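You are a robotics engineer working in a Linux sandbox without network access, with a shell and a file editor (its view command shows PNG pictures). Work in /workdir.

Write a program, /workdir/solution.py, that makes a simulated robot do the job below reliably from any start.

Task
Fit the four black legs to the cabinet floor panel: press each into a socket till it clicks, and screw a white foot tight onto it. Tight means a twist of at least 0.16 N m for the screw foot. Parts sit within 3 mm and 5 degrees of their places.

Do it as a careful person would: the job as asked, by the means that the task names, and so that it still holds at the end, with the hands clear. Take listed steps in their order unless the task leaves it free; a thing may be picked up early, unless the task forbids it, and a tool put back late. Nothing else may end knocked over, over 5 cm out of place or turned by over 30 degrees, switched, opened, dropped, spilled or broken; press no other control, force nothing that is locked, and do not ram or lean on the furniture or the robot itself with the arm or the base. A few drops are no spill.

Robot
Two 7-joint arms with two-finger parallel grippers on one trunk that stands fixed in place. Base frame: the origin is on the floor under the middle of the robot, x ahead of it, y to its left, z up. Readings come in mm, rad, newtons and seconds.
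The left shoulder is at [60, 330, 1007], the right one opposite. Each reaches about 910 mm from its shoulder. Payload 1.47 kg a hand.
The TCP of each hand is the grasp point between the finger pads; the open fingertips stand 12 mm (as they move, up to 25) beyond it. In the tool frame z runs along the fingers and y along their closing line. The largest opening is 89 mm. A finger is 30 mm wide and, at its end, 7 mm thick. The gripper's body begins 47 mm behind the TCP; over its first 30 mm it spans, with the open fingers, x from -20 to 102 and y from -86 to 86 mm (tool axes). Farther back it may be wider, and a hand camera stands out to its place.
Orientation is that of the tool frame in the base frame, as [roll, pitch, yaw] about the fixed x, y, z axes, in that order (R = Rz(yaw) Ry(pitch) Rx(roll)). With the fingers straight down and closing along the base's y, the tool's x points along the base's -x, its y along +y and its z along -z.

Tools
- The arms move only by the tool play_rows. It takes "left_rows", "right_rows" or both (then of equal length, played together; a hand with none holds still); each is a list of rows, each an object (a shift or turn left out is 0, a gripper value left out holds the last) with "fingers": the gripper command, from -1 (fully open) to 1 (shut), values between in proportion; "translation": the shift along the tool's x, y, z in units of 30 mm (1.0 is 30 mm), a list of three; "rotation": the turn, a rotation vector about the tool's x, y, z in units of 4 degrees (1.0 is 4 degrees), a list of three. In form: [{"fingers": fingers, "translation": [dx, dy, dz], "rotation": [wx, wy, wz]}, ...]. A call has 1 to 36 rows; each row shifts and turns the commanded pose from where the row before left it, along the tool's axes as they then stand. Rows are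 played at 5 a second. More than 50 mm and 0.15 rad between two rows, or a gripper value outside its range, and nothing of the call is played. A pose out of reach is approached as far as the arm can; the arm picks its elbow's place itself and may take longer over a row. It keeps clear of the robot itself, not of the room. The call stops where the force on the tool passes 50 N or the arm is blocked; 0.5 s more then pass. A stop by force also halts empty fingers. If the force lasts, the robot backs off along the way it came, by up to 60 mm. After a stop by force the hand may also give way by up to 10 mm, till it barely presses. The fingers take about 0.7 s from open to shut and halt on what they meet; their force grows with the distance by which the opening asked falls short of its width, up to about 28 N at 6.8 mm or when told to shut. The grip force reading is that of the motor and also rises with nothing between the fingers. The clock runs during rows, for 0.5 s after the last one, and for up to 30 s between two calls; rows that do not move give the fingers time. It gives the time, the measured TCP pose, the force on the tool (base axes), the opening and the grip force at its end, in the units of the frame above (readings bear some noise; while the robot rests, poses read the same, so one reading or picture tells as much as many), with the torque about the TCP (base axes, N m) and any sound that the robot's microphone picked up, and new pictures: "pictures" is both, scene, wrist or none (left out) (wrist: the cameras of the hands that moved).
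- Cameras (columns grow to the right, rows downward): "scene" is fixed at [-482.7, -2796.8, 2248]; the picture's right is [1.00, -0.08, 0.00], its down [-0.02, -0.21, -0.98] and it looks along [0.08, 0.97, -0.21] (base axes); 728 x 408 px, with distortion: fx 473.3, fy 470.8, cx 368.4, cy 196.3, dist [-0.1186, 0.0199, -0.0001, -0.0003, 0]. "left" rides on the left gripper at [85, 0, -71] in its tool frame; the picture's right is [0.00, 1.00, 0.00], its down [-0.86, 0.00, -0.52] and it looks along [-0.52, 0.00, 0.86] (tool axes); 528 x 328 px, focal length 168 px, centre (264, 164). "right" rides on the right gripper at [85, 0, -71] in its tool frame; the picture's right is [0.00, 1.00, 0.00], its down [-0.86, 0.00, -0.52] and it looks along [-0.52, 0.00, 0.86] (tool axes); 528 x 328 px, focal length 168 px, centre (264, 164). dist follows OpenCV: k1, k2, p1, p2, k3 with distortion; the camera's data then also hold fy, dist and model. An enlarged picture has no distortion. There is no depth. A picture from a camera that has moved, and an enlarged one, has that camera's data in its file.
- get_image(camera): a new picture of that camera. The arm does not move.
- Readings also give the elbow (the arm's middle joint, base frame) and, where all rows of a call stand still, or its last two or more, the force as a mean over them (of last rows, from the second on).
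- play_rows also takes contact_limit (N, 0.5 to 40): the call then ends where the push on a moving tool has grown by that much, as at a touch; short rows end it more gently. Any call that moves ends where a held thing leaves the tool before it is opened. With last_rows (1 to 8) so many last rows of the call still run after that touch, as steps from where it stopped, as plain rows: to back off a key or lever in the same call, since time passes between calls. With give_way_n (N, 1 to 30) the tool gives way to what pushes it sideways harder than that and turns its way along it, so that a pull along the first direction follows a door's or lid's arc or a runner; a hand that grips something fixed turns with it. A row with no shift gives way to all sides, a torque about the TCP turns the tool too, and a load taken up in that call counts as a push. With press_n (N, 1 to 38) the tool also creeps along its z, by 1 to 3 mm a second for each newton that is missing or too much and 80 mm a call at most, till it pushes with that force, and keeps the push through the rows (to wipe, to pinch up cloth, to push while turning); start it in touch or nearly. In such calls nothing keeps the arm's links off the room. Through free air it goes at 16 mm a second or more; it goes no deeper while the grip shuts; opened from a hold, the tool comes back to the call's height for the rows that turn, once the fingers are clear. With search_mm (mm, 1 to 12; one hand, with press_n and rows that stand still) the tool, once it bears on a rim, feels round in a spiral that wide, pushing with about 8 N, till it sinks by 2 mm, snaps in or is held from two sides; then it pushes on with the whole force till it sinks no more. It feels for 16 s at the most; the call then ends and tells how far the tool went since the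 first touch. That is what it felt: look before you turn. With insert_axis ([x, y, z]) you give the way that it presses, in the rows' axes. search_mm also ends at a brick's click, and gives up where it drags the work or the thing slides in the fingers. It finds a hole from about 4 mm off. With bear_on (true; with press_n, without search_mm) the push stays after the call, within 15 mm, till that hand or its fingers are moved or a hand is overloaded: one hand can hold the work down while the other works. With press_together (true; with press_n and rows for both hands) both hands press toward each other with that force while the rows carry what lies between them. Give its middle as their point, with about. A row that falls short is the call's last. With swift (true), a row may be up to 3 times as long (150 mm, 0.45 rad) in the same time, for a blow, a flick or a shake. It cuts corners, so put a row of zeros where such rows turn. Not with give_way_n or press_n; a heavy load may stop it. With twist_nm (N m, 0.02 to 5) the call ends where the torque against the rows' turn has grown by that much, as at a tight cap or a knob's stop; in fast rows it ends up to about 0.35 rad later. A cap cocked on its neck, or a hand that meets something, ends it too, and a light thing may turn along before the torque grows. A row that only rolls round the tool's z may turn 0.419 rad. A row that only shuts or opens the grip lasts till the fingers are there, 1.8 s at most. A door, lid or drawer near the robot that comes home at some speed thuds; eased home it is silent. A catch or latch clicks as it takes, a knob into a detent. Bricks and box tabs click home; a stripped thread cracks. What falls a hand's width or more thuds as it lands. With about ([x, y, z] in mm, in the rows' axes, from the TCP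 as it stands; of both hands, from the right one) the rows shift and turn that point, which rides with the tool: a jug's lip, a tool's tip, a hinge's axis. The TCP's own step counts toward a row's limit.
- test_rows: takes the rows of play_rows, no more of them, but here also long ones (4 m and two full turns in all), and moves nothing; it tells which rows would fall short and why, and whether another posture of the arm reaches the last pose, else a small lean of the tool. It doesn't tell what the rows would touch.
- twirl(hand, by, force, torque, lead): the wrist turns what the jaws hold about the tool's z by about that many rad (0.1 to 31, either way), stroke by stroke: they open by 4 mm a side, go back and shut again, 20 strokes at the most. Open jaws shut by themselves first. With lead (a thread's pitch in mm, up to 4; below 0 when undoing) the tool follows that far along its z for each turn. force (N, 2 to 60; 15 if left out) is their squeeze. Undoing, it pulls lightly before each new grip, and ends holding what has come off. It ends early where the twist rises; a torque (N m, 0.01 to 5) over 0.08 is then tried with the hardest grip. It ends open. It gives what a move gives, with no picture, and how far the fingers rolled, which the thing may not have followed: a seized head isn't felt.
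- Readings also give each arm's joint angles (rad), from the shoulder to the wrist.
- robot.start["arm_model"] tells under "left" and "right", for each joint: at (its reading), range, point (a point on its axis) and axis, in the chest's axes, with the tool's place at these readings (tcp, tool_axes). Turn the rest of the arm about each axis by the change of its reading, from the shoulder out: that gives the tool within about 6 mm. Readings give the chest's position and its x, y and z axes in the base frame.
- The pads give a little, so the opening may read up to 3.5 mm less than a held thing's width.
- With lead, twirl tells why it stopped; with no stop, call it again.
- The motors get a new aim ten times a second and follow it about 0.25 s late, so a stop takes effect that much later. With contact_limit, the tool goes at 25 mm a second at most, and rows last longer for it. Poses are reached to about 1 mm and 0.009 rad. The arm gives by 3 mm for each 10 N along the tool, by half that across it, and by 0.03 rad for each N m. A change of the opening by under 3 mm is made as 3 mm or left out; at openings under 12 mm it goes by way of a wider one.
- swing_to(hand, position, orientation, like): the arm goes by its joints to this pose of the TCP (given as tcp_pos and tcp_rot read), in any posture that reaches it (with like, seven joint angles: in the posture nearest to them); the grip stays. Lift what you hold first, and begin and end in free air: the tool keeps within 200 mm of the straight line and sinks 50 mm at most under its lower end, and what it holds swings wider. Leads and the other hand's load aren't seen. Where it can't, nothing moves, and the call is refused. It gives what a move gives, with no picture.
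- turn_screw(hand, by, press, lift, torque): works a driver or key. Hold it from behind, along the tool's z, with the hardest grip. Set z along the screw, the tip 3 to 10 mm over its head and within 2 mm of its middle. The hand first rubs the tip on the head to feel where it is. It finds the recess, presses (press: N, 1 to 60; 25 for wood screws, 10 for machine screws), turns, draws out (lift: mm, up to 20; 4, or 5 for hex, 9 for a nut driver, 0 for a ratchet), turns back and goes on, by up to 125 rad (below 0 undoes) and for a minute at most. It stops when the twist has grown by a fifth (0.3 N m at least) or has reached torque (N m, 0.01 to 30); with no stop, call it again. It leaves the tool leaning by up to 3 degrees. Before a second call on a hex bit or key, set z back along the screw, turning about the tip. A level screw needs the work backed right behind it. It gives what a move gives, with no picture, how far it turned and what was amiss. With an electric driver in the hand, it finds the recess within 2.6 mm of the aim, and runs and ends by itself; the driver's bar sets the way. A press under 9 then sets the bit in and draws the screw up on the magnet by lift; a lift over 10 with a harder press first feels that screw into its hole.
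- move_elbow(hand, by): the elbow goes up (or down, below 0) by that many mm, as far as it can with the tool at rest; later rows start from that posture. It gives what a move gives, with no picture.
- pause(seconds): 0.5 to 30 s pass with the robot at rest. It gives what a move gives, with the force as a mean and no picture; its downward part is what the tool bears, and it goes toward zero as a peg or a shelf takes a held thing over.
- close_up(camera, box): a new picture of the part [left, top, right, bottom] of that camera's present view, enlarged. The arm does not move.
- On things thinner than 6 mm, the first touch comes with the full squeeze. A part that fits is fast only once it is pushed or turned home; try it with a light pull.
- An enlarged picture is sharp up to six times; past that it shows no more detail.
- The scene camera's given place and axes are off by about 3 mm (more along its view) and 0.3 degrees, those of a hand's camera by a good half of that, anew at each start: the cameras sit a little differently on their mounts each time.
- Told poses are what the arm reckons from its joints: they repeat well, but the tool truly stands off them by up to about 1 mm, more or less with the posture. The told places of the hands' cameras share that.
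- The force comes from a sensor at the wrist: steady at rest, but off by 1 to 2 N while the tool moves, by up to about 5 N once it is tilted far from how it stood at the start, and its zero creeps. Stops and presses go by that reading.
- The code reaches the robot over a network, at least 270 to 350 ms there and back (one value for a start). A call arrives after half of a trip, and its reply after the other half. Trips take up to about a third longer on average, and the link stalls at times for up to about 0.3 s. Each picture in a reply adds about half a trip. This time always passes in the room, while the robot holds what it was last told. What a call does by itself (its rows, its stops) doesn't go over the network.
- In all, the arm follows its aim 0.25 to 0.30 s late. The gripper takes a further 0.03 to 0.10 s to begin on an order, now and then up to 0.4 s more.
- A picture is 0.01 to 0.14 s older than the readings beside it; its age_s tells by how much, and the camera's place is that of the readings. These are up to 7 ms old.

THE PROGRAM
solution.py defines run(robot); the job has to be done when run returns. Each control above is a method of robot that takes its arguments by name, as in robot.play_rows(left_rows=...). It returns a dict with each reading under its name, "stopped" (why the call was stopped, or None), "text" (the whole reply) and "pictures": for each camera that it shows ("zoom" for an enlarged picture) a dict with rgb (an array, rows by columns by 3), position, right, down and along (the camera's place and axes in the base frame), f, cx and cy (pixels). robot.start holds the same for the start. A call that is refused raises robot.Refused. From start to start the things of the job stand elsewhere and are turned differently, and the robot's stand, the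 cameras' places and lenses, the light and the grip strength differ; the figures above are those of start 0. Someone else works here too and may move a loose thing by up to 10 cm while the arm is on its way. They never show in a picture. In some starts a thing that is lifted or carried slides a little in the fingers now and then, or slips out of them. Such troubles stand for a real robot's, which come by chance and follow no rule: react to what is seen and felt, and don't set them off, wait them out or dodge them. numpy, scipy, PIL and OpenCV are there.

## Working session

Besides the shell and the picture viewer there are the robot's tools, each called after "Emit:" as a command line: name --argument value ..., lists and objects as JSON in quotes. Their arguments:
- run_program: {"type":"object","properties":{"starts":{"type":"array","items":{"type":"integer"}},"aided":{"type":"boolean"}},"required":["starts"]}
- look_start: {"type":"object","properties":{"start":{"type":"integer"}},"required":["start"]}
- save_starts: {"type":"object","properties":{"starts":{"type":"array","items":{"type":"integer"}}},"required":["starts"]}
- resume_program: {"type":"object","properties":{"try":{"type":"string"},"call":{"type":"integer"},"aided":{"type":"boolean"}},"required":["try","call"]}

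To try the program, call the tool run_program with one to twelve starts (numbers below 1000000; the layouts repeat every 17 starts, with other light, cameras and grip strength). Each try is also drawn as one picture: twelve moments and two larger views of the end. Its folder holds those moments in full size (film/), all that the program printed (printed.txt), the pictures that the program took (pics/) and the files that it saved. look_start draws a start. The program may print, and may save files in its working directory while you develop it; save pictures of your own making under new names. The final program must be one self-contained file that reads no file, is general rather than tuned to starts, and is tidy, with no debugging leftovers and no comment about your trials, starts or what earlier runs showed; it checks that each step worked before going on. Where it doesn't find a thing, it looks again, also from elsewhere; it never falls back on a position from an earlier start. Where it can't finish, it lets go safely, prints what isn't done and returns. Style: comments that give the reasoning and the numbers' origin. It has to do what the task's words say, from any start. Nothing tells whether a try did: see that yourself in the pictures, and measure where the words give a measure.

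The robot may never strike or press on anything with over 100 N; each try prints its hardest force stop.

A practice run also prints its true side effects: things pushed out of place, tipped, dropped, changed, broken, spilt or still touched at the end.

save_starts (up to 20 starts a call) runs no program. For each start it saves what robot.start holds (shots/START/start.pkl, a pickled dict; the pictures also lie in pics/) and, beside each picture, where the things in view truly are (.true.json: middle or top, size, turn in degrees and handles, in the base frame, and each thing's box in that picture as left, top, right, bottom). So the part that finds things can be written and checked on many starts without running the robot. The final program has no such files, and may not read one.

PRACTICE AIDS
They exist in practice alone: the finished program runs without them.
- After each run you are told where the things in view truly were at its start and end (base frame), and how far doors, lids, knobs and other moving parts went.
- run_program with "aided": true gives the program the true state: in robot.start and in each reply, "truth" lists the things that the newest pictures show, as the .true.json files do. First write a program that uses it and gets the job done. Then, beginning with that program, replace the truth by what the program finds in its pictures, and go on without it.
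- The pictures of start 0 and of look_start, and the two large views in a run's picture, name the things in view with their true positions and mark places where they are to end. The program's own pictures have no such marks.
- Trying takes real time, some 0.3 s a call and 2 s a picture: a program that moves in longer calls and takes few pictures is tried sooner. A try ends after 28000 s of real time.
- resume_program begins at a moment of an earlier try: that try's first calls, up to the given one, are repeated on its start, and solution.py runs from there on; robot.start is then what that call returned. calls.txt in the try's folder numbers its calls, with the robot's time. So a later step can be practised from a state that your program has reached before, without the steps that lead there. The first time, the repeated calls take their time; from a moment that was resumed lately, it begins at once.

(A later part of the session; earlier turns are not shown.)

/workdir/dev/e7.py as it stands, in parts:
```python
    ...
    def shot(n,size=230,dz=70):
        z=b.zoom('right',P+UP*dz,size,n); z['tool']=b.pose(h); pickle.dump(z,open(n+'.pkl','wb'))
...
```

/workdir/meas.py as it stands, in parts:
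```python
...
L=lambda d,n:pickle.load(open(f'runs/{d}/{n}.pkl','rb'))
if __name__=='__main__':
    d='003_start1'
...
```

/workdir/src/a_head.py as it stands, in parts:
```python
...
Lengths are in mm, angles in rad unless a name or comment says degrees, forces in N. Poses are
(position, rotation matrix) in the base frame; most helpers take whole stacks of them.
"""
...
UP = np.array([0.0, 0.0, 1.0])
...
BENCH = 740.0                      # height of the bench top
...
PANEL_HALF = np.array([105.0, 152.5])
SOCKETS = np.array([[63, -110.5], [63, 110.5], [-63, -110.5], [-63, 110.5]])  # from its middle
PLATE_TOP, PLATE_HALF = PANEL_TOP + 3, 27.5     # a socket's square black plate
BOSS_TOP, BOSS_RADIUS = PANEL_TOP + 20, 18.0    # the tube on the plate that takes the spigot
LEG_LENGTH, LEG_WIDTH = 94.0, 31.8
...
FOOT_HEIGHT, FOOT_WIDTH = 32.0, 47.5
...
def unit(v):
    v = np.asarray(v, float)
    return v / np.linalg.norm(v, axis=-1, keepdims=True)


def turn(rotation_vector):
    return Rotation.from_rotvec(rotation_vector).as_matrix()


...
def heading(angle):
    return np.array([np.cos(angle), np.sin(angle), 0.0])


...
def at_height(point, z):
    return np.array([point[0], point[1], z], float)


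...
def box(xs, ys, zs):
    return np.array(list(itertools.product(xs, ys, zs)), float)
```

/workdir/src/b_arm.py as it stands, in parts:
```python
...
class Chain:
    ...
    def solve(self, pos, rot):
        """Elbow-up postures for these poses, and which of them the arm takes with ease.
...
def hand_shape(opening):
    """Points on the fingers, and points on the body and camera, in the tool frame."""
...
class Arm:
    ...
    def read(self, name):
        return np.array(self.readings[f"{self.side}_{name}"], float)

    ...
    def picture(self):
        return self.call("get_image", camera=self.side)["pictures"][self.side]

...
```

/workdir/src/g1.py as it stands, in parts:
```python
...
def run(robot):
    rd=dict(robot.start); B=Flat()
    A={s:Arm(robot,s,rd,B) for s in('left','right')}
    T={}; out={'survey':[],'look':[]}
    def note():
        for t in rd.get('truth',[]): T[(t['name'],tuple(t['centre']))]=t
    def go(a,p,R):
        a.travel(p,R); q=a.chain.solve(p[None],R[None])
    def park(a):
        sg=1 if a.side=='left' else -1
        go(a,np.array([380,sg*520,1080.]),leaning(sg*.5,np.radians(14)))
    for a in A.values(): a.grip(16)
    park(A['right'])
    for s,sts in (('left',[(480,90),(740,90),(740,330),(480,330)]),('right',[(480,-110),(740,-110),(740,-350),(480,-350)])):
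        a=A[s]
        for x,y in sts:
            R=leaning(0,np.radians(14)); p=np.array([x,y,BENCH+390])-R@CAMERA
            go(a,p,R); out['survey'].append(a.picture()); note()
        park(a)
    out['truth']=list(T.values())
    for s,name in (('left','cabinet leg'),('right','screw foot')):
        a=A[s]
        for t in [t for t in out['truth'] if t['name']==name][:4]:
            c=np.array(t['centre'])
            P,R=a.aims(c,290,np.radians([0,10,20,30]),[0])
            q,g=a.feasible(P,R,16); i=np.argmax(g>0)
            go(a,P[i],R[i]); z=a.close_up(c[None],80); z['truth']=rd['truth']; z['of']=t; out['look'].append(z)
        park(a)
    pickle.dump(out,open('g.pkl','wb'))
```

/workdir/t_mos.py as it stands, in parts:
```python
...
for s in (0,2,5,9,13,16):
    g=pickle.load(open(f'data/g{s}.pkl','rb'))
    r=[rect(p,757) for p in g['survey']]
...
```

View /workdir/pics/m.png

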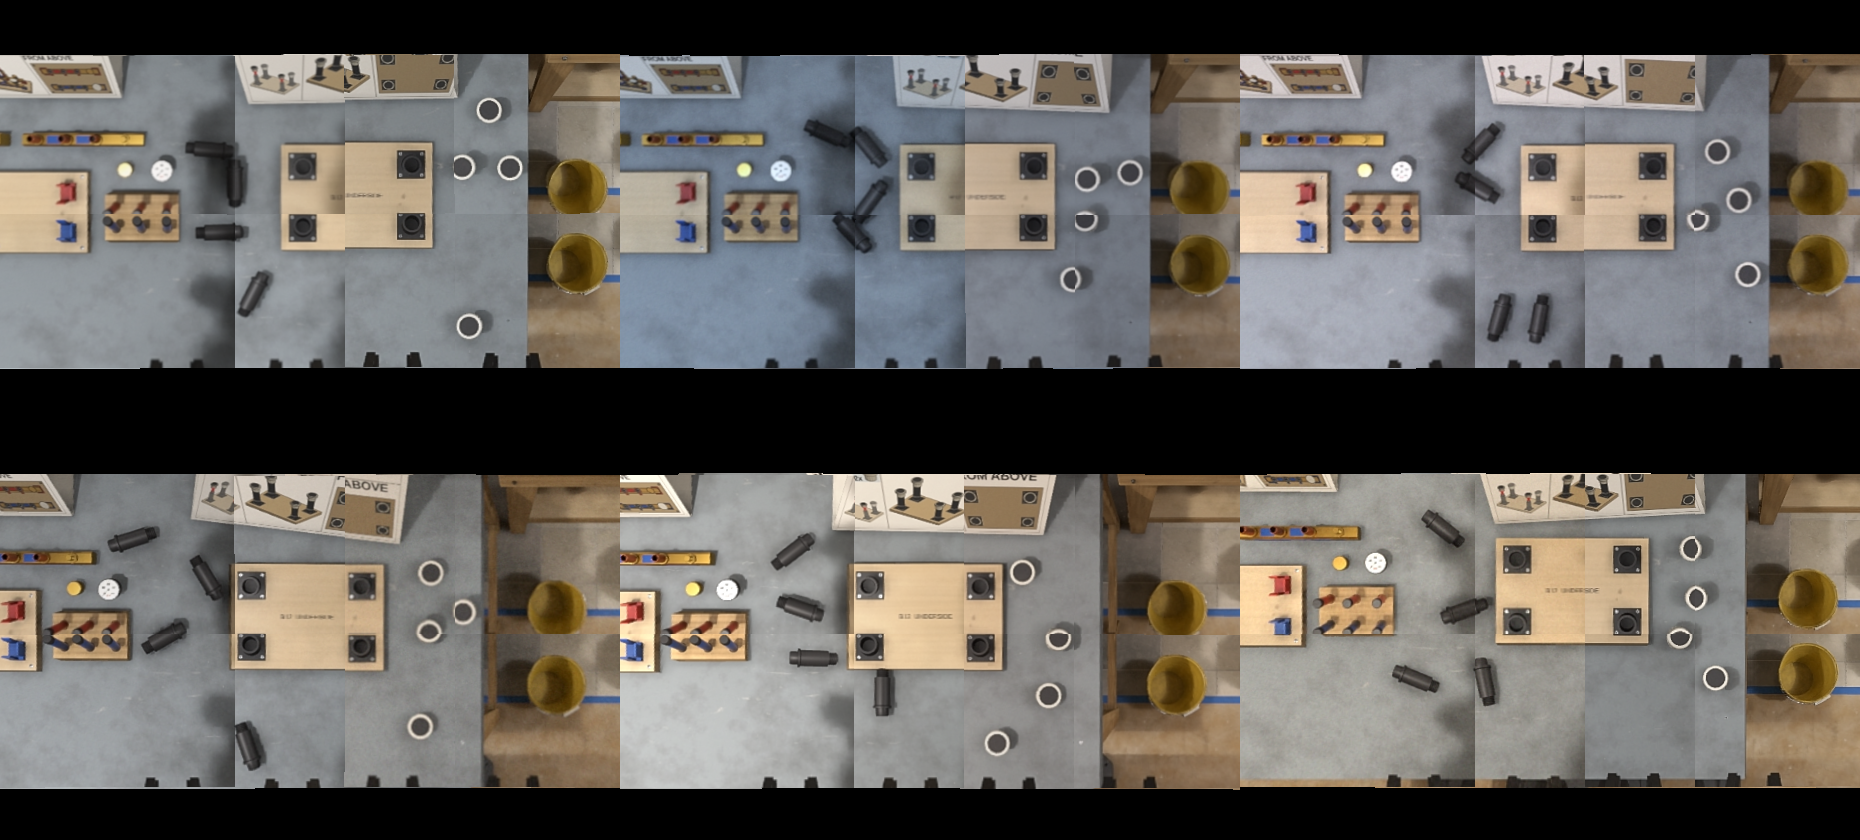

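View /workdir/pics/m2.png

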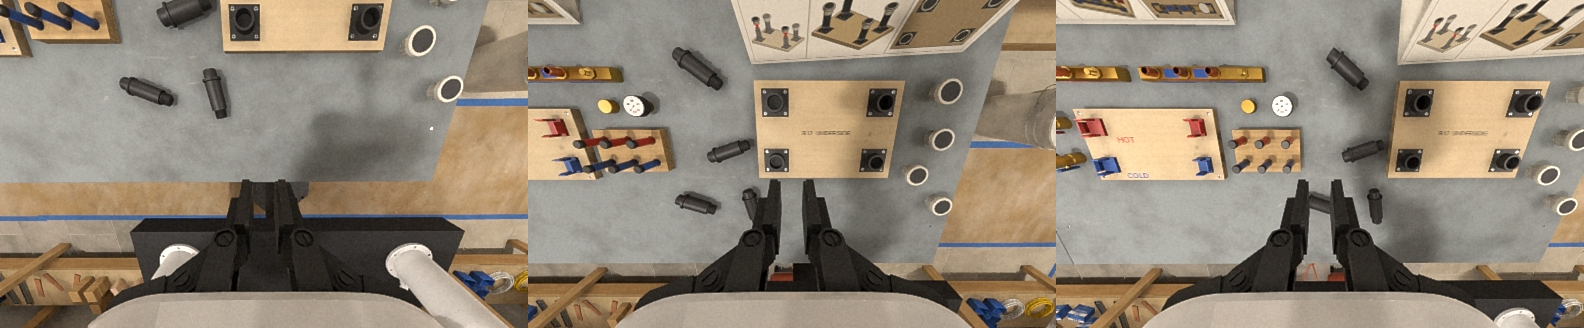

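```bash
cd /workdir/src; cat > c_vision.py <<'EOF'

# ---------------------------------------------------------------------------------------------
# Exact places: a part's outline is fitted to the edges in an enlarged picture
# ---------------------------------------------------------------------------------------------

class Picture:
    def __init__(self, shot):
        self.rgb = shot["rgb"].astype(np.float32)
        self.origin = np.array(shot["position"], float)
        self.axes = np.column_stack([shot["right"], shot["down"], shot["along"]])
        self.f, self.centre = shot["f"], np.array([shot["cx"], shot["cy"]]) - 0.5

    def project(self, points):
        seen = (points - self.origin) @ self.axes
        return self.f * seen[..., :2] / np.maximum(seen[..., 2:], 1) + self.centre

    def mask(self, pieces):
        """The pixels that these convex pieces cover."""
        mask = np.zeros(self.rgb.shape[:2], np.float32)
        for piece in pieces:
            hull = cv2.convexHull(np.clip(self.project(piece), -2000, 2000).astype(np.float32))
            cv2.fillConvexPoly(mask, np.round(hull * 8).astype(np.int32), 1, shift=3)
        return mask


def sample(image, pixels, outside=0):
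    """The image's values at an array (a x b x 2) of pixel positions."""
    return cv2.remap(image, pixels.astype(np.float32), None, cv2.INTER_LINEAR, borderValue=outside)


def lathe(base, axis, *profile):
    """Points of a turned piece; the profile is pairs of (distance along the axis, radius)."""
    u = unit(np.cross(axis, np.eye(3)[np.argmin(np.abs(axis))]))
    angles = np.linspace(0, 2 * np.pi, 32, endpoint=False)[:, None]
    ring = np.cos(angles) * u + np.sin(angles) * np.cross(axis, u)
    return np.vstack([base + s * axis + radius * ring for s, radius in profile])


def leg_pieces(tip, axis):
    """Spigot, collar, body and thread of a leg, from the spigot's end along the axis."""
    return [lathe(tip, axis, (0, 10.7), (2, 12.8), (16, 12.8)),
            lathe(tip, axis, (16, 18.3), (20.5, 18.3), (23, 15.7)),
            lathe(tip, axis, (23, 15.7), (77, 15.7)),
            lathe(tip, axis, (77, 11.3), (92, 11.3), (LEG_LENGTH, 10))]


def socket_pieces(middle, yaw):
    """Plate and boss of a socket; middle is that of the plate's top."""
    sides = [-PLATE_HALF, PLATE_HALF]
    return [middle + box(sides, sides, [-3, 0]) @ turn(yaw * UP).T,
            lathe(middle, UP, (0, BOSS_RADIUS), (BOSS_TOP - PLATE_TOP, BOSS_RADIUS))]


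def foot_pieces(top, axis):
    """Rim and hub of a foot; the axis points out of its pad."""
    return [lathe(top, axis, (0, 22.5), (-2, 24), (-9, 24)), lathe(top, axis, (-9, 18), (-FOOT_HEIGHT, 17))]


def pad_pieces(top, axis):
    """The dark pad on a foot."""
    return [lathe(top, axis, (0, 19.0))]


def finger_pieces(pos, rot, opening):
    fingers = hand_shape(opening)[0]
    return [pos + fingers[side * fingers[:, 1] >= 0] @ rot.T for side in (-1, 1)]


def outline(picture, pieces, hidden, spacing):
    """Evenly spaced places on the visible outline of the pieces' union, and their normals.

    A place is a row of weights on the pieces' points, so that it moves along with them.
    """
    pixels = picture.project(np.vstack(pieces))
    weights, normals, first = [], [], 0
    for piece in pieces:
        hull = first + cv2.convexHull(pixels[first:first + len(piece)].astype(np.float32),
                                      returnPoints=False)[:, 0]
        sides = pixels[np.roll(hull, -1)] - pixels[hull]
        run = np.r_[0, np.cumsum(np.linalg.norm(sides, axis=1))]
        at = np.arange(spacing / 2, run[-1], max(spacing, run[-1] / 400))
        side = np.searchsorted(run, at) - 1
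        share = (at - run[side]) / np.diff(run)[side]
        rows = np.zeros((len(at), len(pixels)))
        rows[np.arange(len(at)), hull[side]] = 1 - share
        rows[np.arange(len(at)), np.roll(hull, -1)[side]] = share
        weights.append(rows)
        normals.append(unit(sides[side]) @ [[0, -1], [1, 0]])
        first += len(piece)
    weights, normals = np.vstack(weights), np.vstack(normals)
    beyond = (weights @ pixels + 2.5 * normals)[None]
    free = sample(np.maximum(picture.mask(pieces), hidden), beyond, outside=1)[0] < 0.3
    return weights[free], normals[free]


def fit(picture, model, spreads, ranges, screens=(), sign=1):
    """Fit the outline of a part that is darker than its ground (lighter with sign -1).

    model(change) gives the part's convex pieces for a change of its pose parameters, spreads
    says how far each may be off, and ranges lists the changes of each that are tried before the
    fine fit. Screens are pieces that hide it. Gives the change and the share of the outline
    that lies on an edge in the end.
    """
    change = np.zeros(len(spreads))
    middle = np.vstack(model(change)).mean(0)
    scale = picture.f / np.linalg.norm(middle - picture.origin)          # pixels to the mm
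    hidden = cv2.dilate(picture.mask(screens), np.ones((int(3 * scale) | 1,) * 2, np.uint8))
    grey = picture.rgb.mean(2)

    def gradient(blur):
        """Scaled so that a step edge reads its height as a share of the brightness there."""
        smooth = cv2.GaussianBlur(grey, (0, 0), blur)
        slopes = [cv2.Sobel(smooth, -1, dx, 1 - dx) / 8 for dx in (1, 0)]
        level = cv2.GaussianBlur(grey, (0, 0), 3 * blur) + 15
        return sign * np.dstack(slopes) * (2.5 * np.hypot(blur, 1) / level)[..., None]

    def contrast(field, pixels, normals):
        g = sample(field, pixels)
        return (g * normals).sum(-1) - 0.5 * np.abs((g[..., ::-1] * normals * [1, -1]).sum(-1))

    def places():
        """The outline's pixels, their normals, and how they move with each parameter."""
        weights, normals = outline(picture, model(change), hidden, 1.2 * scale)
        steps = np.vstack([np.zeros(len(spreads)), np.diag(spreads) * 0.01])
        pixels = np.array([weights @ picture.project(np.vstack(model(change + s))) for s in steps])
        return pixels[0], normals, (pixels[1:] - pixels[0]) / (0.01 * np.reshape(spreads, (-1, 1, 1)))

    pixels, normals, moves = places()
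    if len(pixels) < 30:
        return change, 0.0
    trials = np.array(list(itertools.product(*ranges)))
    found = contrast(gradient(max(1, 0.9 * scale)), pixels + np.tensordot(trials, moves, 1), normals)
    change = trials[np.clip(found, -0.1, 0.35).mean(1).argmax()].astype(float)

    field = gradient(max(0.9, 0.25 * scale))
    for window in (3, 2.5, 2, 1.5, 1.2, 1.2):
        pixels, normals, moves = places()
        if len(pixels) < 30:
            return change, 0.0
        offsets = np.linspace(-window, window, 31)
        found = contrast(field, pixels + offsets[:, None, None] * scale * normals, normals)
        best = (found * (1 - 0.5 * (offsets[:, None] / window) ** 2)).argmax(0).clip(1, 29)
        low, peak, high = (found[best + k, np.arange(len(best))] for k in (-1, 0, 1))
        miss = offsets[best] + window / 15 * np.clip((high - low) / (4 * peak - 2 * (low + high) + 1e-6), -2, 2)
        slope = (moves * normals).sum(-1).T / scale
        step = np.zeros(len(spreads))
        for _ in range(4):
            # Faint edges and those far from the rest count less; an edge is good to about 0.4 mm.
            rest = miss - slope @ step
            weight = np.clip(peak / 0.3, 0, 1) ** 2 / (1 + (rest / (0.25 * window)) ** 2) ** 2 / 0.4 ** 2
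            step = np.linalg.solve(slope.T * weight @ slope + np.diag(np.power(spreads, -2.0)),
                                   slope.T * weight @ miss - change * np.power(spreads, -2.0))
        change += step
    return change, float(np.mean((peak > 0.08) & (np.abs(rest) < 0.7)))


def span(limit, step):
    return np.linspace(-limit, limit, 2 * int(np.ceil(limit / step)) + 1)

EOF
cat > ../t_fit.py <<'EOF'
import pickle,sys,time
src=''.join(open('src/'+f).read() for f in('a_head.py','b_arm.py','c_vision.py')); exec(src)
np.set_printoptions(precision=2,suppress=True,linewidth=170)
rng=np.random.default_rng(0)
def lying(c,yaw):
    ax=heading(yaw)*np.cos(.05)-UP*np.sin(.05); return leg_pieces(c-47*ax,ax)
def draw(P,pieces,name=None):
    w,n=outline(P,pieces,np.zeros(P.rgb.shape[:2],'f4'),3); im=(255*(P.rgb[:,:,::-1]/255)**.6).astype('u1').copy()
    for u,v in w@P.project(np.vstack(pieces)): im[int(round(v)),int(round(u))]=(0,0,255)
    return im
if __name__=='__main__':
  L=[];F=[];ims=[];t0=time.time()
  for s in range(17):
    g=pickle.load(open(f'data/g{s}.pkl','rb'))
    for z in g['look']:
        t=z['of']; P=Picture(z); c=np.array(t['centre']); c0=c+np.r_[rng.uniform(-8,8,2),0]
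        if t['name']=='cabinet leg':
            y=np.radians(t['yaw']); y0=y+rng.uniform(-.12,.12); r=[]
            for fl in(0,np.pi):
                m=lambda d:lying(c0+d[:3],y0+fl+d[3])
                d,q=fit(P,m,[15,15,1.5,.3],[span(14,1.5),span(14,1.5),[0],span(.2,.05)]); r.append((d,q))
                if fl==0: im=draw(P,m(d))
            L.append([s,*(c0+r[0][0][:3]-c),np.degrees(y0+r[0][0][3]-y),r[0][1],r[1][1]]); ims.append(im)
        else:
            c=at_height(c,772); c0=at_height(c0,772)
            m=lambda d:pad_pieces(c0+d,UP); d,q=fit(P,m,[15,15,10],[span(14,1.5),span(14,1.5),[0]]); F.append([s,*(c0+d-c),q])
  L=np.array(L);F=np.array(F); print(time.time()-t0)
  print(L.mean(0),L.std(0),np.abs(L).max(0),L.min(0),sep='\n'); o=np.argsort(L[:,5]-L[:,6]); print(L[o[:6]])
  print(F.mean(0),F.std(0),np.abs(F).max(0),F.min(0),sep='\n')
  o=list(o[:3])+list(np.argsort(L[:,5])[:3]); cv2.imwrite('pics/m.png',np.vstack([np.hstack([ims[i] for i in o[k:k+3]]) for k in(0,3)]))
EOF
cd ..; python3 t_fit.py
```

```text
11.067936420440674
[ 8.    0.56  0.07 -0.02  0.18  0.86  0.55]
[4.9  3.41 4.02 1.77 4.   0.22 0.13]
[16.   17.43 15.92  4.79 18.81  0.96  0.67]
[  0.    -9.56 -15.18  -4.79 -18.81   0.1    0.09]
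[[  2.    -2.23 -14.68   0.15  15.88   0.11   0.17]
 [  0.    17.43  15.92   0.01 -18.81   0.1    0.09]
 [ 14.    11.48   0.19   0.02 -13.2    0.17   0.16]
 [  0.    11.57   9.46  -0.    12.58   0.15   0.14]
 [ 13.    -9.56 -11.61   0.03   4.16   0.16   0.15]
 [  2.     0.59 -15.18  -0.16  11.08   0.19   0.17]]
[ 8.    0.55  0.11 -3.07  1.  ]
[4.9  1.5  1.27 2.73 0.  ]
[16.    3.94  3.12  9.8   1.  ]
[ 0.   -2.31 -2.13 -9.8   1.  ]
```

View /workdir/pics/m.png

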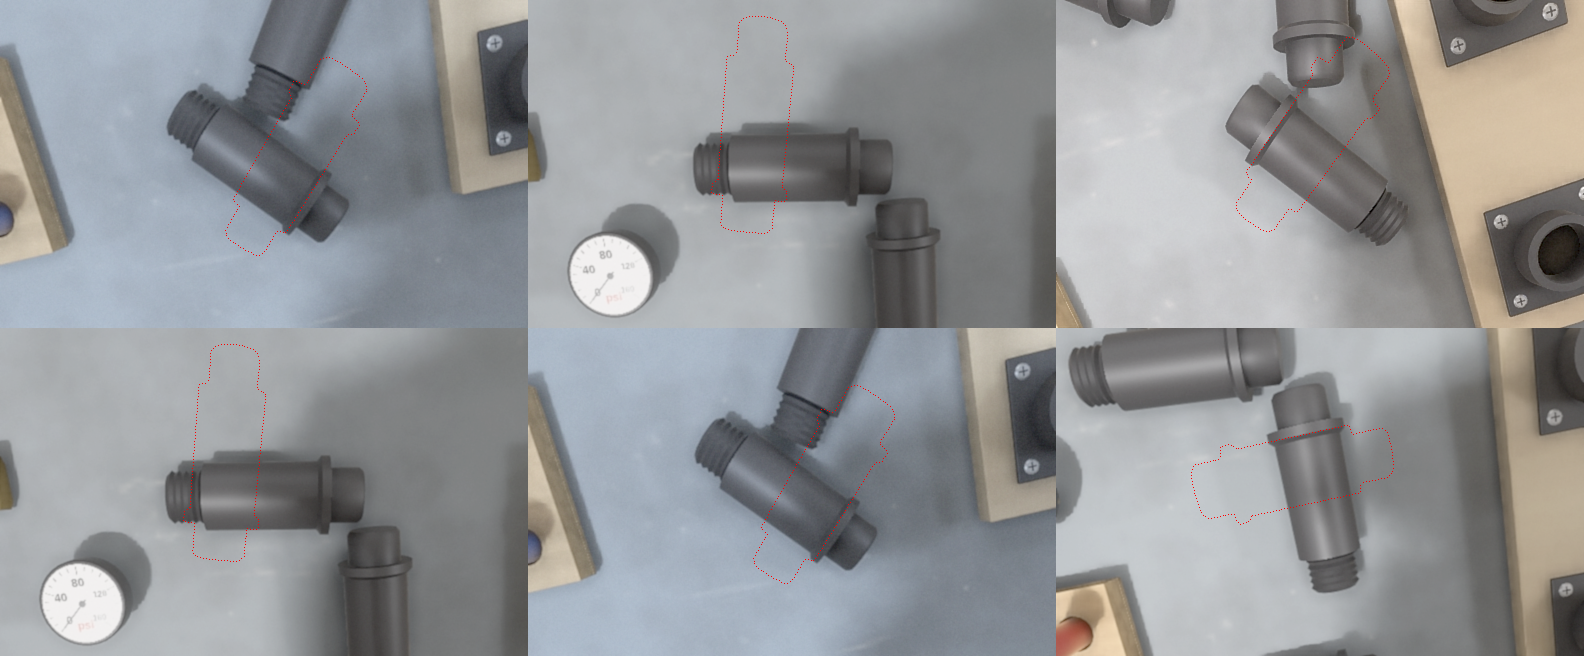

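```bash
cd /workdir/src; cat > d_bench.py <<'EOF'

# ---------------------------------------------------------------------------------------------
# Rough places: pictures from above are merged into a map of the bench
# ---------------------------------------------------------------------------------------------

CELL = 2.0
MAP_ORIGIN = np.array([160.0, -700.0])      # the map holds all that the arms can reach
GRID = MAP_ORIGIN + CELL * np.dstack(np.meshgrid(np.arange(480), np.arange(720), indexing="ij"))
FREE_ROWS = 174                             # the fingers hide a hand camera's rows below this


def on_plane(z):
    return np.dstack([GRID, np.full(GRID.shape[:2], z)])


def tints(picture):
    """Log brightness, red against blue and green against both, each less the bench's own.

    The bench's colour is the most frequent one, which cancels exposure and colour cast.
    """
    red, green, blue = np.log(cv2.GaussianBlur(picture.rgb, (0, 0), 0.6) + 10).transpose(2, 0, 1)
    image = np.dstack([(red + green + blue) / 3, red - blue, green - (red + blue) / 2])
    pixels = picture.project(on_plane(BENCH)[::3, ::3])
    values = sample(image[:FREE_ROWS], pixels, outside=(np.nan,) * 3).reshape(-1, 3)
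    values = values[np.isfinite(values[:, 0])]
    counts, edges = np.histogram(values[:, 1], np.arange(-1, 1, 0.02))
    usual = edges[np.convolve(counts, np.ones(5), "same").argmax()] + 0.01
    return image - np.median(values[np.abs(values[:, 1] - usual) < 0.05], axis=0)


def overhead(pictures, z):
    """The tints on the plane at height z: in each cell the median of the three steepest views.

    What lies in that plane agrees between the views; the hand's shadow and tall things do not.
    """
    layers, slants = [], []
    for picture in pictures:
        layer = sample(tints(picture)[:FREE_ROWS], picture.project(on_plane(z)), outside=(np.nan,) * 3)
        layers.append(layer)
        slants.append(np.where(np.isfinite(layer[..., 0]),
                               np.linalg.norm(GRID - picture.origin[:2], axis=2), np.inf))
    a, b, c = np.take_along_axis(np.array(layers), np.argsort(slants, axis=0)[:3, ..., None], 0)
    median = np.maximum(np.minimum(a, b), np.minimum(np.maximum(a, b), c))
    return np.where(np.isnan(median), a, median)


def patch(shape, reach, yaw=0.0):
    """A filter that takes the mean over the cells where shape(u, v) holds, u along the yaw."""
    x, y = np.meshgrid(*[CELL * np.arange(-reach // CELL, reach // CELL + 1)] * 2, indexing="ij")
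    inside = shape(x * np.cos(yaw) + y * np.sin(yaw), y * np.cos(yaw) - x * np.sin(yaw))
    return (inside / inside.sum()).astype(np.float32)


def mean_over(image, shape, reach, yaw=0.0):
    return cv2.filter2D(image, -1, patch(shape, reach, yaw))


def peaks(scores, least, apart):
    """(place, layer) of the best cells of a stack of score maps, the best first."""
    score, layer, found = scores.max(0), scores.argmax(0), []
    while score.max() > least:
        cell = np.unravel_index(score.argmax(), score.shape)
        found.append((GRID[cell], layer[cell]))
        score[np.linalg.norm(GRID - GRID[cell], axis=2) < apart] = 0
    return found


def find_panel(tint):
    """The panel's middle and yaw: a wooden oblong with four dark squares, or None."""
    wood, light = np.clip(tint[..., 1] / 0.3, 0, 1), np.clip(tint[..., 0], -0.6, 0.3)

    def from_socket(u, v):
        return np.maximum(np.abs(np.abs(u) - SOCKETS[1, 0]), np.abs(np.abs(v) - SOCKETS[1, 1]))

    def from_edge(u, v):
        return np.maximum(np.abs(u) - PANEL_HALF[0], np.abs(v) - PANEL_HALF[1])

    def score(yaw):
        board = patch(lambda u, v: (from_edge(u, v) < 0) & (from_socket(u, v) > 30), 200, yaw)
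        around = patch(lambda u, v: np.abs(from_edge(u, v) - 8) < 6, 200, yaw)
        plates = patch(lambda u, v: from_socket(u, v) < PLATE_HALF - 1, 200, yaw)
        rims = patch(lambda u, v: np.abs(from_socket(u, v) - 35) < 6, 200, yaw)
        return np.minimum(cv2.filter2D(wood, -1, board - around), cv2.filter2D(light, -1, rims - plates))

    rough = max(np.radians(np.arange(-90, 90, 5)), key=lambda yaw: score(yaw).max())
    yaws = rough + np.radians(np.arange(-4, 5))
    found = peaks(np.array([score(yaw) for yaw in yaws]), 0.35, 2000)
    return (found[0][0], yaws[found[0][1]]) if found else None


def find_legs(tint):
    """Middles and yaws (either way round) of dark, colourless bars of a leg's size."""
    light, yaws, scores = tint[..., 0], np.radians(np.arange(0, 180, 10)), []
    colour = np.abs(tint[..., 1] - 0.15) + np.abs(tint[..., 2])
    for yaw in yaws:
        def mean(image, u0, v0, half_u, half_v):
            return mean_over(image, lambda u, v: (np.abs(u - u0) <= half_u) & (np.abs(v - v0) <= half_v), 64, yaw)
        bar = np.maximum(mean(light, 22, 0, 23, 12), mean(light, -22, 0, 23, 12))
        sides = np.minimum(mean(light, 0, 23, 40, 4), mean(light, 0, -23, 40, 4))
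        ends = (mean(light, 54, 0, 4, 10) + mean(light, -54, 0, 4, 10)) / 2
        scores.append((0.7 * sides + 0.3 * np.minimum(ends, sides) - bar) * (mean(colour, 0, 0, 40, 10) < 0.3))
    return [(place, yaws[layer]) for place, layer in peaks(np.array(scores), 0.25, 36)]


def find_feet(tint):
    """Middles of light rings round a dark pad."""
    light = tint[..., 0]
    quarters = [mean_over(light, lambda u, v: (np.abs(np.hypot(u, v) - 21.5) < 2) & (u >= np.abs(v)), 26, yaw)
                for yaw in np.radians([0, 90, 180, 270])]
    score = np.min(quarters, axis=0) - np.maximum(mean_over(light, lambda u, v: np.hypot(u, v) < 16, 26), -0.7)
    return [place for place, _ in peaks(score[None], 0.45, 40)]

EOF
cat > ../t_det.py <<'EOF'
import pickle,sys,time
src=''.join(open('src/'+f).read() for f in('a_head.py','b_arm.py','c_vision.py','d_bench.py')); exec(src)
np.set_printoptions(precision=2,suppress=True,linewidth=170)
_p=peaks
def peaks(scores,least,apart):
    r=_p(scores,least*.6,apart); global SC; m=scores.max(0); SC=[round(float(m[tuple(((p-MAP_ORIGIN)/CELL).astype(int))]),2) for p,_ in r]; return r
ims=[]; det={}
for s in range(17):
    g=pickle.load(open(f'data/g{s}.pkl','rb')); t0=time.time()
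    P=[Picture(p) for p in g['survey']]
    T=overhead(P,757).astype('f4'); T2=overhead(P,772).astype('f4'); Z=np.nan_to_num(T)
    pan=find_panel(Z); sp=SC; legs=find_legs(Z); sl=SC; feet=find_feet(np.nan_to_num(T2)); sf=SC
    def err(ps,name,sc):
        c=np.array([t['centre'][:2] for t in g['truth'] if t['name']==name]); e=np.array([np.linalg.norm(c-p,axis=1).min() for p in ps]); sc=np.array(sc)
        return f"n={sum(e<12)} emax={e[e<12].max():.1f} smin={sc[e<12].min()} false={[(tuple(int(v) for v in p),float(x)) for p,x,k in zip(ps,sc,e) if k>=12][:2]}"
    print(s,f'{time.time()-t0:.1f}s',pan[0],round(np.degrees(pan[1])),sp,'|',err([p for p,_ in legs],'cabinet leg',sl),'|',err(feet,'screw foot',sf))
    det[s]=legs
    if s in(0,2,9): ims.append(np.vstack([np.clip(128+Z[::-1,::-1,k][70:420]*m,0,255) for k,m in((0,128),(1,400))]))
pickle.dump(det,open('data/det.pkl','wb'))
cv2.imwrite('pics/m.png',cv2.resize(np.hstack(ims).astype('u1'),None,fx=.8,fy=.8))
EOF
cd ..; python3 t_det.py
```

```text
0 3.3s [646. -34.] 0 [0.7] | n=4 emax=6.1 smin=0.48 false=[((880, 676), 0.56), ((586, -144), 0.44)] | n=4 emax=3.2 smin=0.76 false=[((712, 326), 0.57), ((570, 738), 0.43)]
1 3.2s [644. -34.] 0 [0.73] | n=4 emax=11.2 smin=0.36 false=[((880, 680), 0.55), ((778, 224), 0.51)] | n=4 emax=1.4 smin=0.73 false=[((708, 330), 0.44), ((570, 738), 0.43)]
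2 3.3s [644. -36.] 0 [0.73] | n=2 emax=5.0 smin=0.28 false=[((878, 676), 0.56), ((766, 222), 0.48)] | n=4 emax=3.2 smin=0.8 false=[((760, 650), 0.47), ((706, 324), 0.41)]
3 3.3s [646. -36.] 0 [0.74] | n=3 emax=7.2 smin=0.5 false=[((880, 676), 0.58), ((806, 180), 0.55)] | n=4 emax=3.6 smin=0.86 false=[((658, 738), 0.51), ((708, 328), 0.47)]
4 3.1s [646. -86.] 0 [0.74] | n=3 emax=7.6 smin=0.39 false=[((882, 628), 0.64), ((726, 150), 0.54)] | n=4 emax=3.2 smin=0.75 false=[((588, 398), 0.52), ((758, 550), 0.44)]
5 3.2s [644. -36.] 0 [0.74] | n=2 emax=6.0 smin=0.39 false=[((880, 676), 0.57), ((398, 152), 0.51)] | n=4 emax=2.2 smin=0.77 false=[((760, 652), 0.5), ((704, 322), 0.39)]
6 3.2s [646. -36.] 0 [0.74] | n=3 emax=9.5 smin=0.4 false=[((882, 670), 0.61), ((476, 258), 0.6)] | n=4 emax=1.4 smin=0.83 false=[((710, 324), 0.48), ((762, 646), 0.47)]
7 3.1s [644. -86.] 0 [0.74] | n=4 emax=4.1 smin=0.48 false=[((878, 620), 0.61), ((588, 360), 0.49)] | n=4 emax=2.0 smin=0.75 false=[((656, 704), 0.39), ((756, 546), 0.38)]
8 3.2s [644. -86.] 0 [0.75] | n=4 emax=9.8 smin=0.36 false=[((878, 622), 0.6), ((588, 360), 0.52)] | n=4 emax=1.0 smin=0.86 false=[((756, 546), 0.43), ((628, 390), 0.37)]
9 3.2s [646.  64.] 0 [0.71] | n=3 emax=11.0 smin=0.34 false=[((806, 388), 0.53), ((394, 172), 0.47)] | n=4 emax=3.0 smin=0.77 false=[((710, 422), 0.57), ((630, 496), 0.46)]
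10 3.1s [644. -84.] 0 [0.74] | n=4 emax=7.0 smin=0.48 false=[((882, 624), 0.61), ((590, 366), 0.47)] | n=4 emax=3.6 smin=0.88 false=[((586, 344), 0.45), ((758, 548), 0.39)]
11 3.1s [646. -36.] 0 [0.75] | n=3 emax=7.2 smin=0.48 false=[((878, 670), 0.58), ((446, 308), 0.53)] | n=4 emax=3.0 smin=0.81 false=[((708, 320), 0.48), ((764, 646), 0.41)]
12 3.2s [648. -34.] 0 [0.74] | n=4 emax=9.1 smin=0.49 false=[((884, 676), 0.6), ((586, -146), 0.43)] | n=4 emax=2.2 smin=0.66 false=[((710, 324), 0.51), ((664, 738), 0.46)]
13 3.2s [646.  68.] 0 [0.72] | n=4 emax=11.0 smin=0.45 false=[((560, 264), 0.63), ((708, -46), 0.5)] | n=4 emax=4.0 smin=0.78 false=[((708, 422), 0.55), ((626, 500), 0.46)]
14 3.1s [644. -86.] 0 [0.71] | n=4 emax=9.9 smin=0.34 false=[((880, 624), 0.63), ((588, 360), 0.45)] | n=4 emax=2.0 smin=0.77 false=[((586, 396), 0.44), ((656, 708), 0.38)]
15 3.2s [646. -34.] 0 [0.74] | n=4 emax=10.0 smin=0.48 false=[((882, 674), 0.61), ((708, -142), 0.42)] | n=4 emax=4.1 smin=0.81 false=[((710, 326), 0.5), ((664, 738), 0.46)]
16 3.2s [698.  14.] 0 [0.74] | n=2 emax=9.0 smin=0.46 false=[((660, 212), 0.62), ((514, 304), 0.54)] | n=4 emax=3.2 smin=0.92 false=[((754, 372), 0.48), ((812, 702), 0.47)]
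```

View /workdir/pics/m.png

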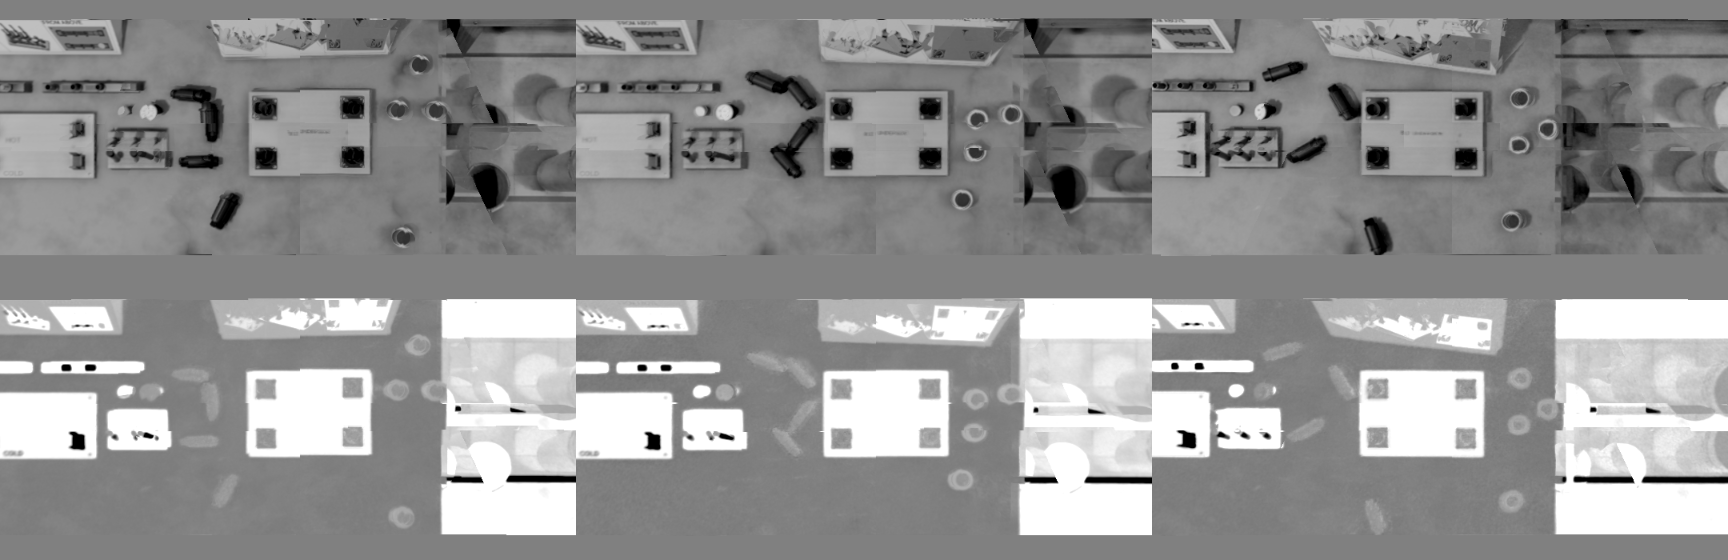

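```bash
cd /workdir; python3 - <<'EOF'
s=open('src/d_bench.py').read()
a=s.index('def find_legs'); b=s.index('def find_feet')
s=s[:a]+'''def colourless(tint):
    """1 where a cell is black, grey or white, which reads about 0.15 redder than the bench."""
    return np.clip(2 - np.hypot(tint[..., 1] - 0.16, tint[..., 2]) / 0.07, 0, 1)


def find_legs(tint):
    """Middles and yaws (either way round) of dark, colourless bars of a leg's size."""
    # Shadows are dark too and a leg's gloss is not, so the tint counts for more than darkness.
    light = tint[..., 0]
    leg = 0.65 * colourless(tint) * (light < 0.1) + 0.35 * np.clip(-light / 0.6, 0, 1)
    yaws = np.radians(np.arange(0, 180, 7.5))
    scores = [cv2.filter2D(leg, -1, patch(lambda u, v: (np.abs(u) < 46) & (np.abs(v) < 14), 64, yaw)
                           - patch(lambda u, v: np.abs(np.maximum(np.abs(u) - 53, np.abs(v) - 24)) < 4, 64, yaw))
              for yaw in yaws]
    return [(place, yaws[layer]) for place, layer in peaks(np.array(scores), 0.42, 36)]


'''+s[b:]
s=s.replace('''    return [place for place, _ in peaks(score[None], 0.45, 40)]''','''    score *= mean_over(colourless(tint), lambda u, v: np.hypot(u, v) < 22, 26)
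    return [place for place, _ in peaks(score[None], 0.4, 40)]''')
open('src/d_bench.py','w').write(s)
EOF
python3 t_det.py
```

```text
0 2.6s [646. -34.] 0 [0.7] | n=4 emax=4.1 smin=0.52 false=[((886, 440), 0.45), ((704, -234), 0.43)] | n=4 emax=3.2 smin=0.52 false=[]
1 2.4s [644. -34.] 0 [0.73] | n=4 emax=5.0 smin=0.53 false=[((572, -154), 0.42), ((884, 446), 0.41)] | n=4 emax=1.4 smin=0.51 false=[]
2 2.3s [644. -36.] 0 [0.73] | n=3 emax=3.0 smin=0.56 false=[((654, 160), 0.52), ((566, -138), 0.44)] | n=4 emax=3.2 smin=0.63 false=[]
3 2.4s [646. -36.] 0 [0.74] | n=4 emax=2.8 smin=0.56 false=[((470, -182), 0.46), ((590, -162), 0.44)] | n=4 emax=3.6 smin=0.63 false=[]
4 2.4s [646. -86.] 0 [0.74] | n=4 emax=3.6 smin=0.62 false=[((702, 38), 0.45), ((590, -212), 0.45)] | n=4 emax=3.2 smin=0.46 false=[]
5 2.4s [644. -36.] 0 [0.74] | n=4 emax=3.6 smin=0.52 false=[((886, 440), 0.43), ((566, -140), 0.42)] | n=4 emax=2.2 smin=0.55 false=[]
6 2.4s [646. -36.] 0 [0.74] | n=4 emax=4.5 smin=0.59 false=[((446, -6), 0.51), ((418, -112), 0.44)] | n=4 emax=1.4 smin=0.57 false=[]
7 2.4s [644. -86.] 0 [0.74] | n=4 emax=3.2 smin=0.56 false=[((474, -198), 0.46), ((560, -436), 0.45)] | n=4 emax=2.0 smin=0.57 false=[]
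8 2.4s [644. -86.] 0 [0.75] | n=4 emax=3.0 smin=0.55 false=[((700, 40), 0.45), ((574, -206), 0.44)] | n=4 emax=1.0 smin=0.58 false=[]
9 2.8s [646.  64.] 0 [0.71] | n=4 emax=3.2 smin=0.53 false=[((538, -282), 0.53), ((896, 546), 0.51)] | n=4 emax=3.0 smin=0.58 false=[]
10 2.6s [644. -84.] 0 [0.74] | n=4 emax=2.2 smin=0.57 false=[((564, -188), 0.44), ((402, -320), 0.43)] | n=4 emax=3.6 smin=0.63 false=[]
11 2.7s [646. -36.] 0 [0.75] | n=4 emax=6.1 smin=0.49 false=[((754, -228), 0.52), ((886, 438), 0.44)] | n=4 emax=3.0 smin=0.6 false=[]
12 2.7s [648. -34.] 0 [0.74] | n=4 emax=5.1 smin=0.58 false=[((698, -232), 0.46), ((888, 442), 0.44)] | n=4 emax=2.2 smin=0.48 false=[]
13 2.7s [646.  68.] 0 [0.72] | n=4 emax=3.6 smin=0.59 false=[((894, 550), 0.58), ((540, -282), 0.54)] | n=4 emax=4.0 smin=0.41 false=[]
14 2.6s [644. -86.] 0 [0.71] | n=4 emax=5.1 smin=0.57 false=[((474, -214), 0.49), ((708, -354), 0.45)] | n=4 emax=2.0 smin=0.64 false=[]
15 2.8s [646. -34.] 0 [0.74] | n=4 emax=5.0 smin=0.54 false=[((566, -134), 0.43), ((696, -232), 0.42)] | n=4 emax=4.1 smin=0.59 false=[]
16 2.6s [698.  14.] 0 [0.74] | n=4 emax=9.2 smin=0.61 false=[((590, -366), 0.49), ((784, -228), 0.47)] | n=4 emax=3.2 smin=0.65 false=[]
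```

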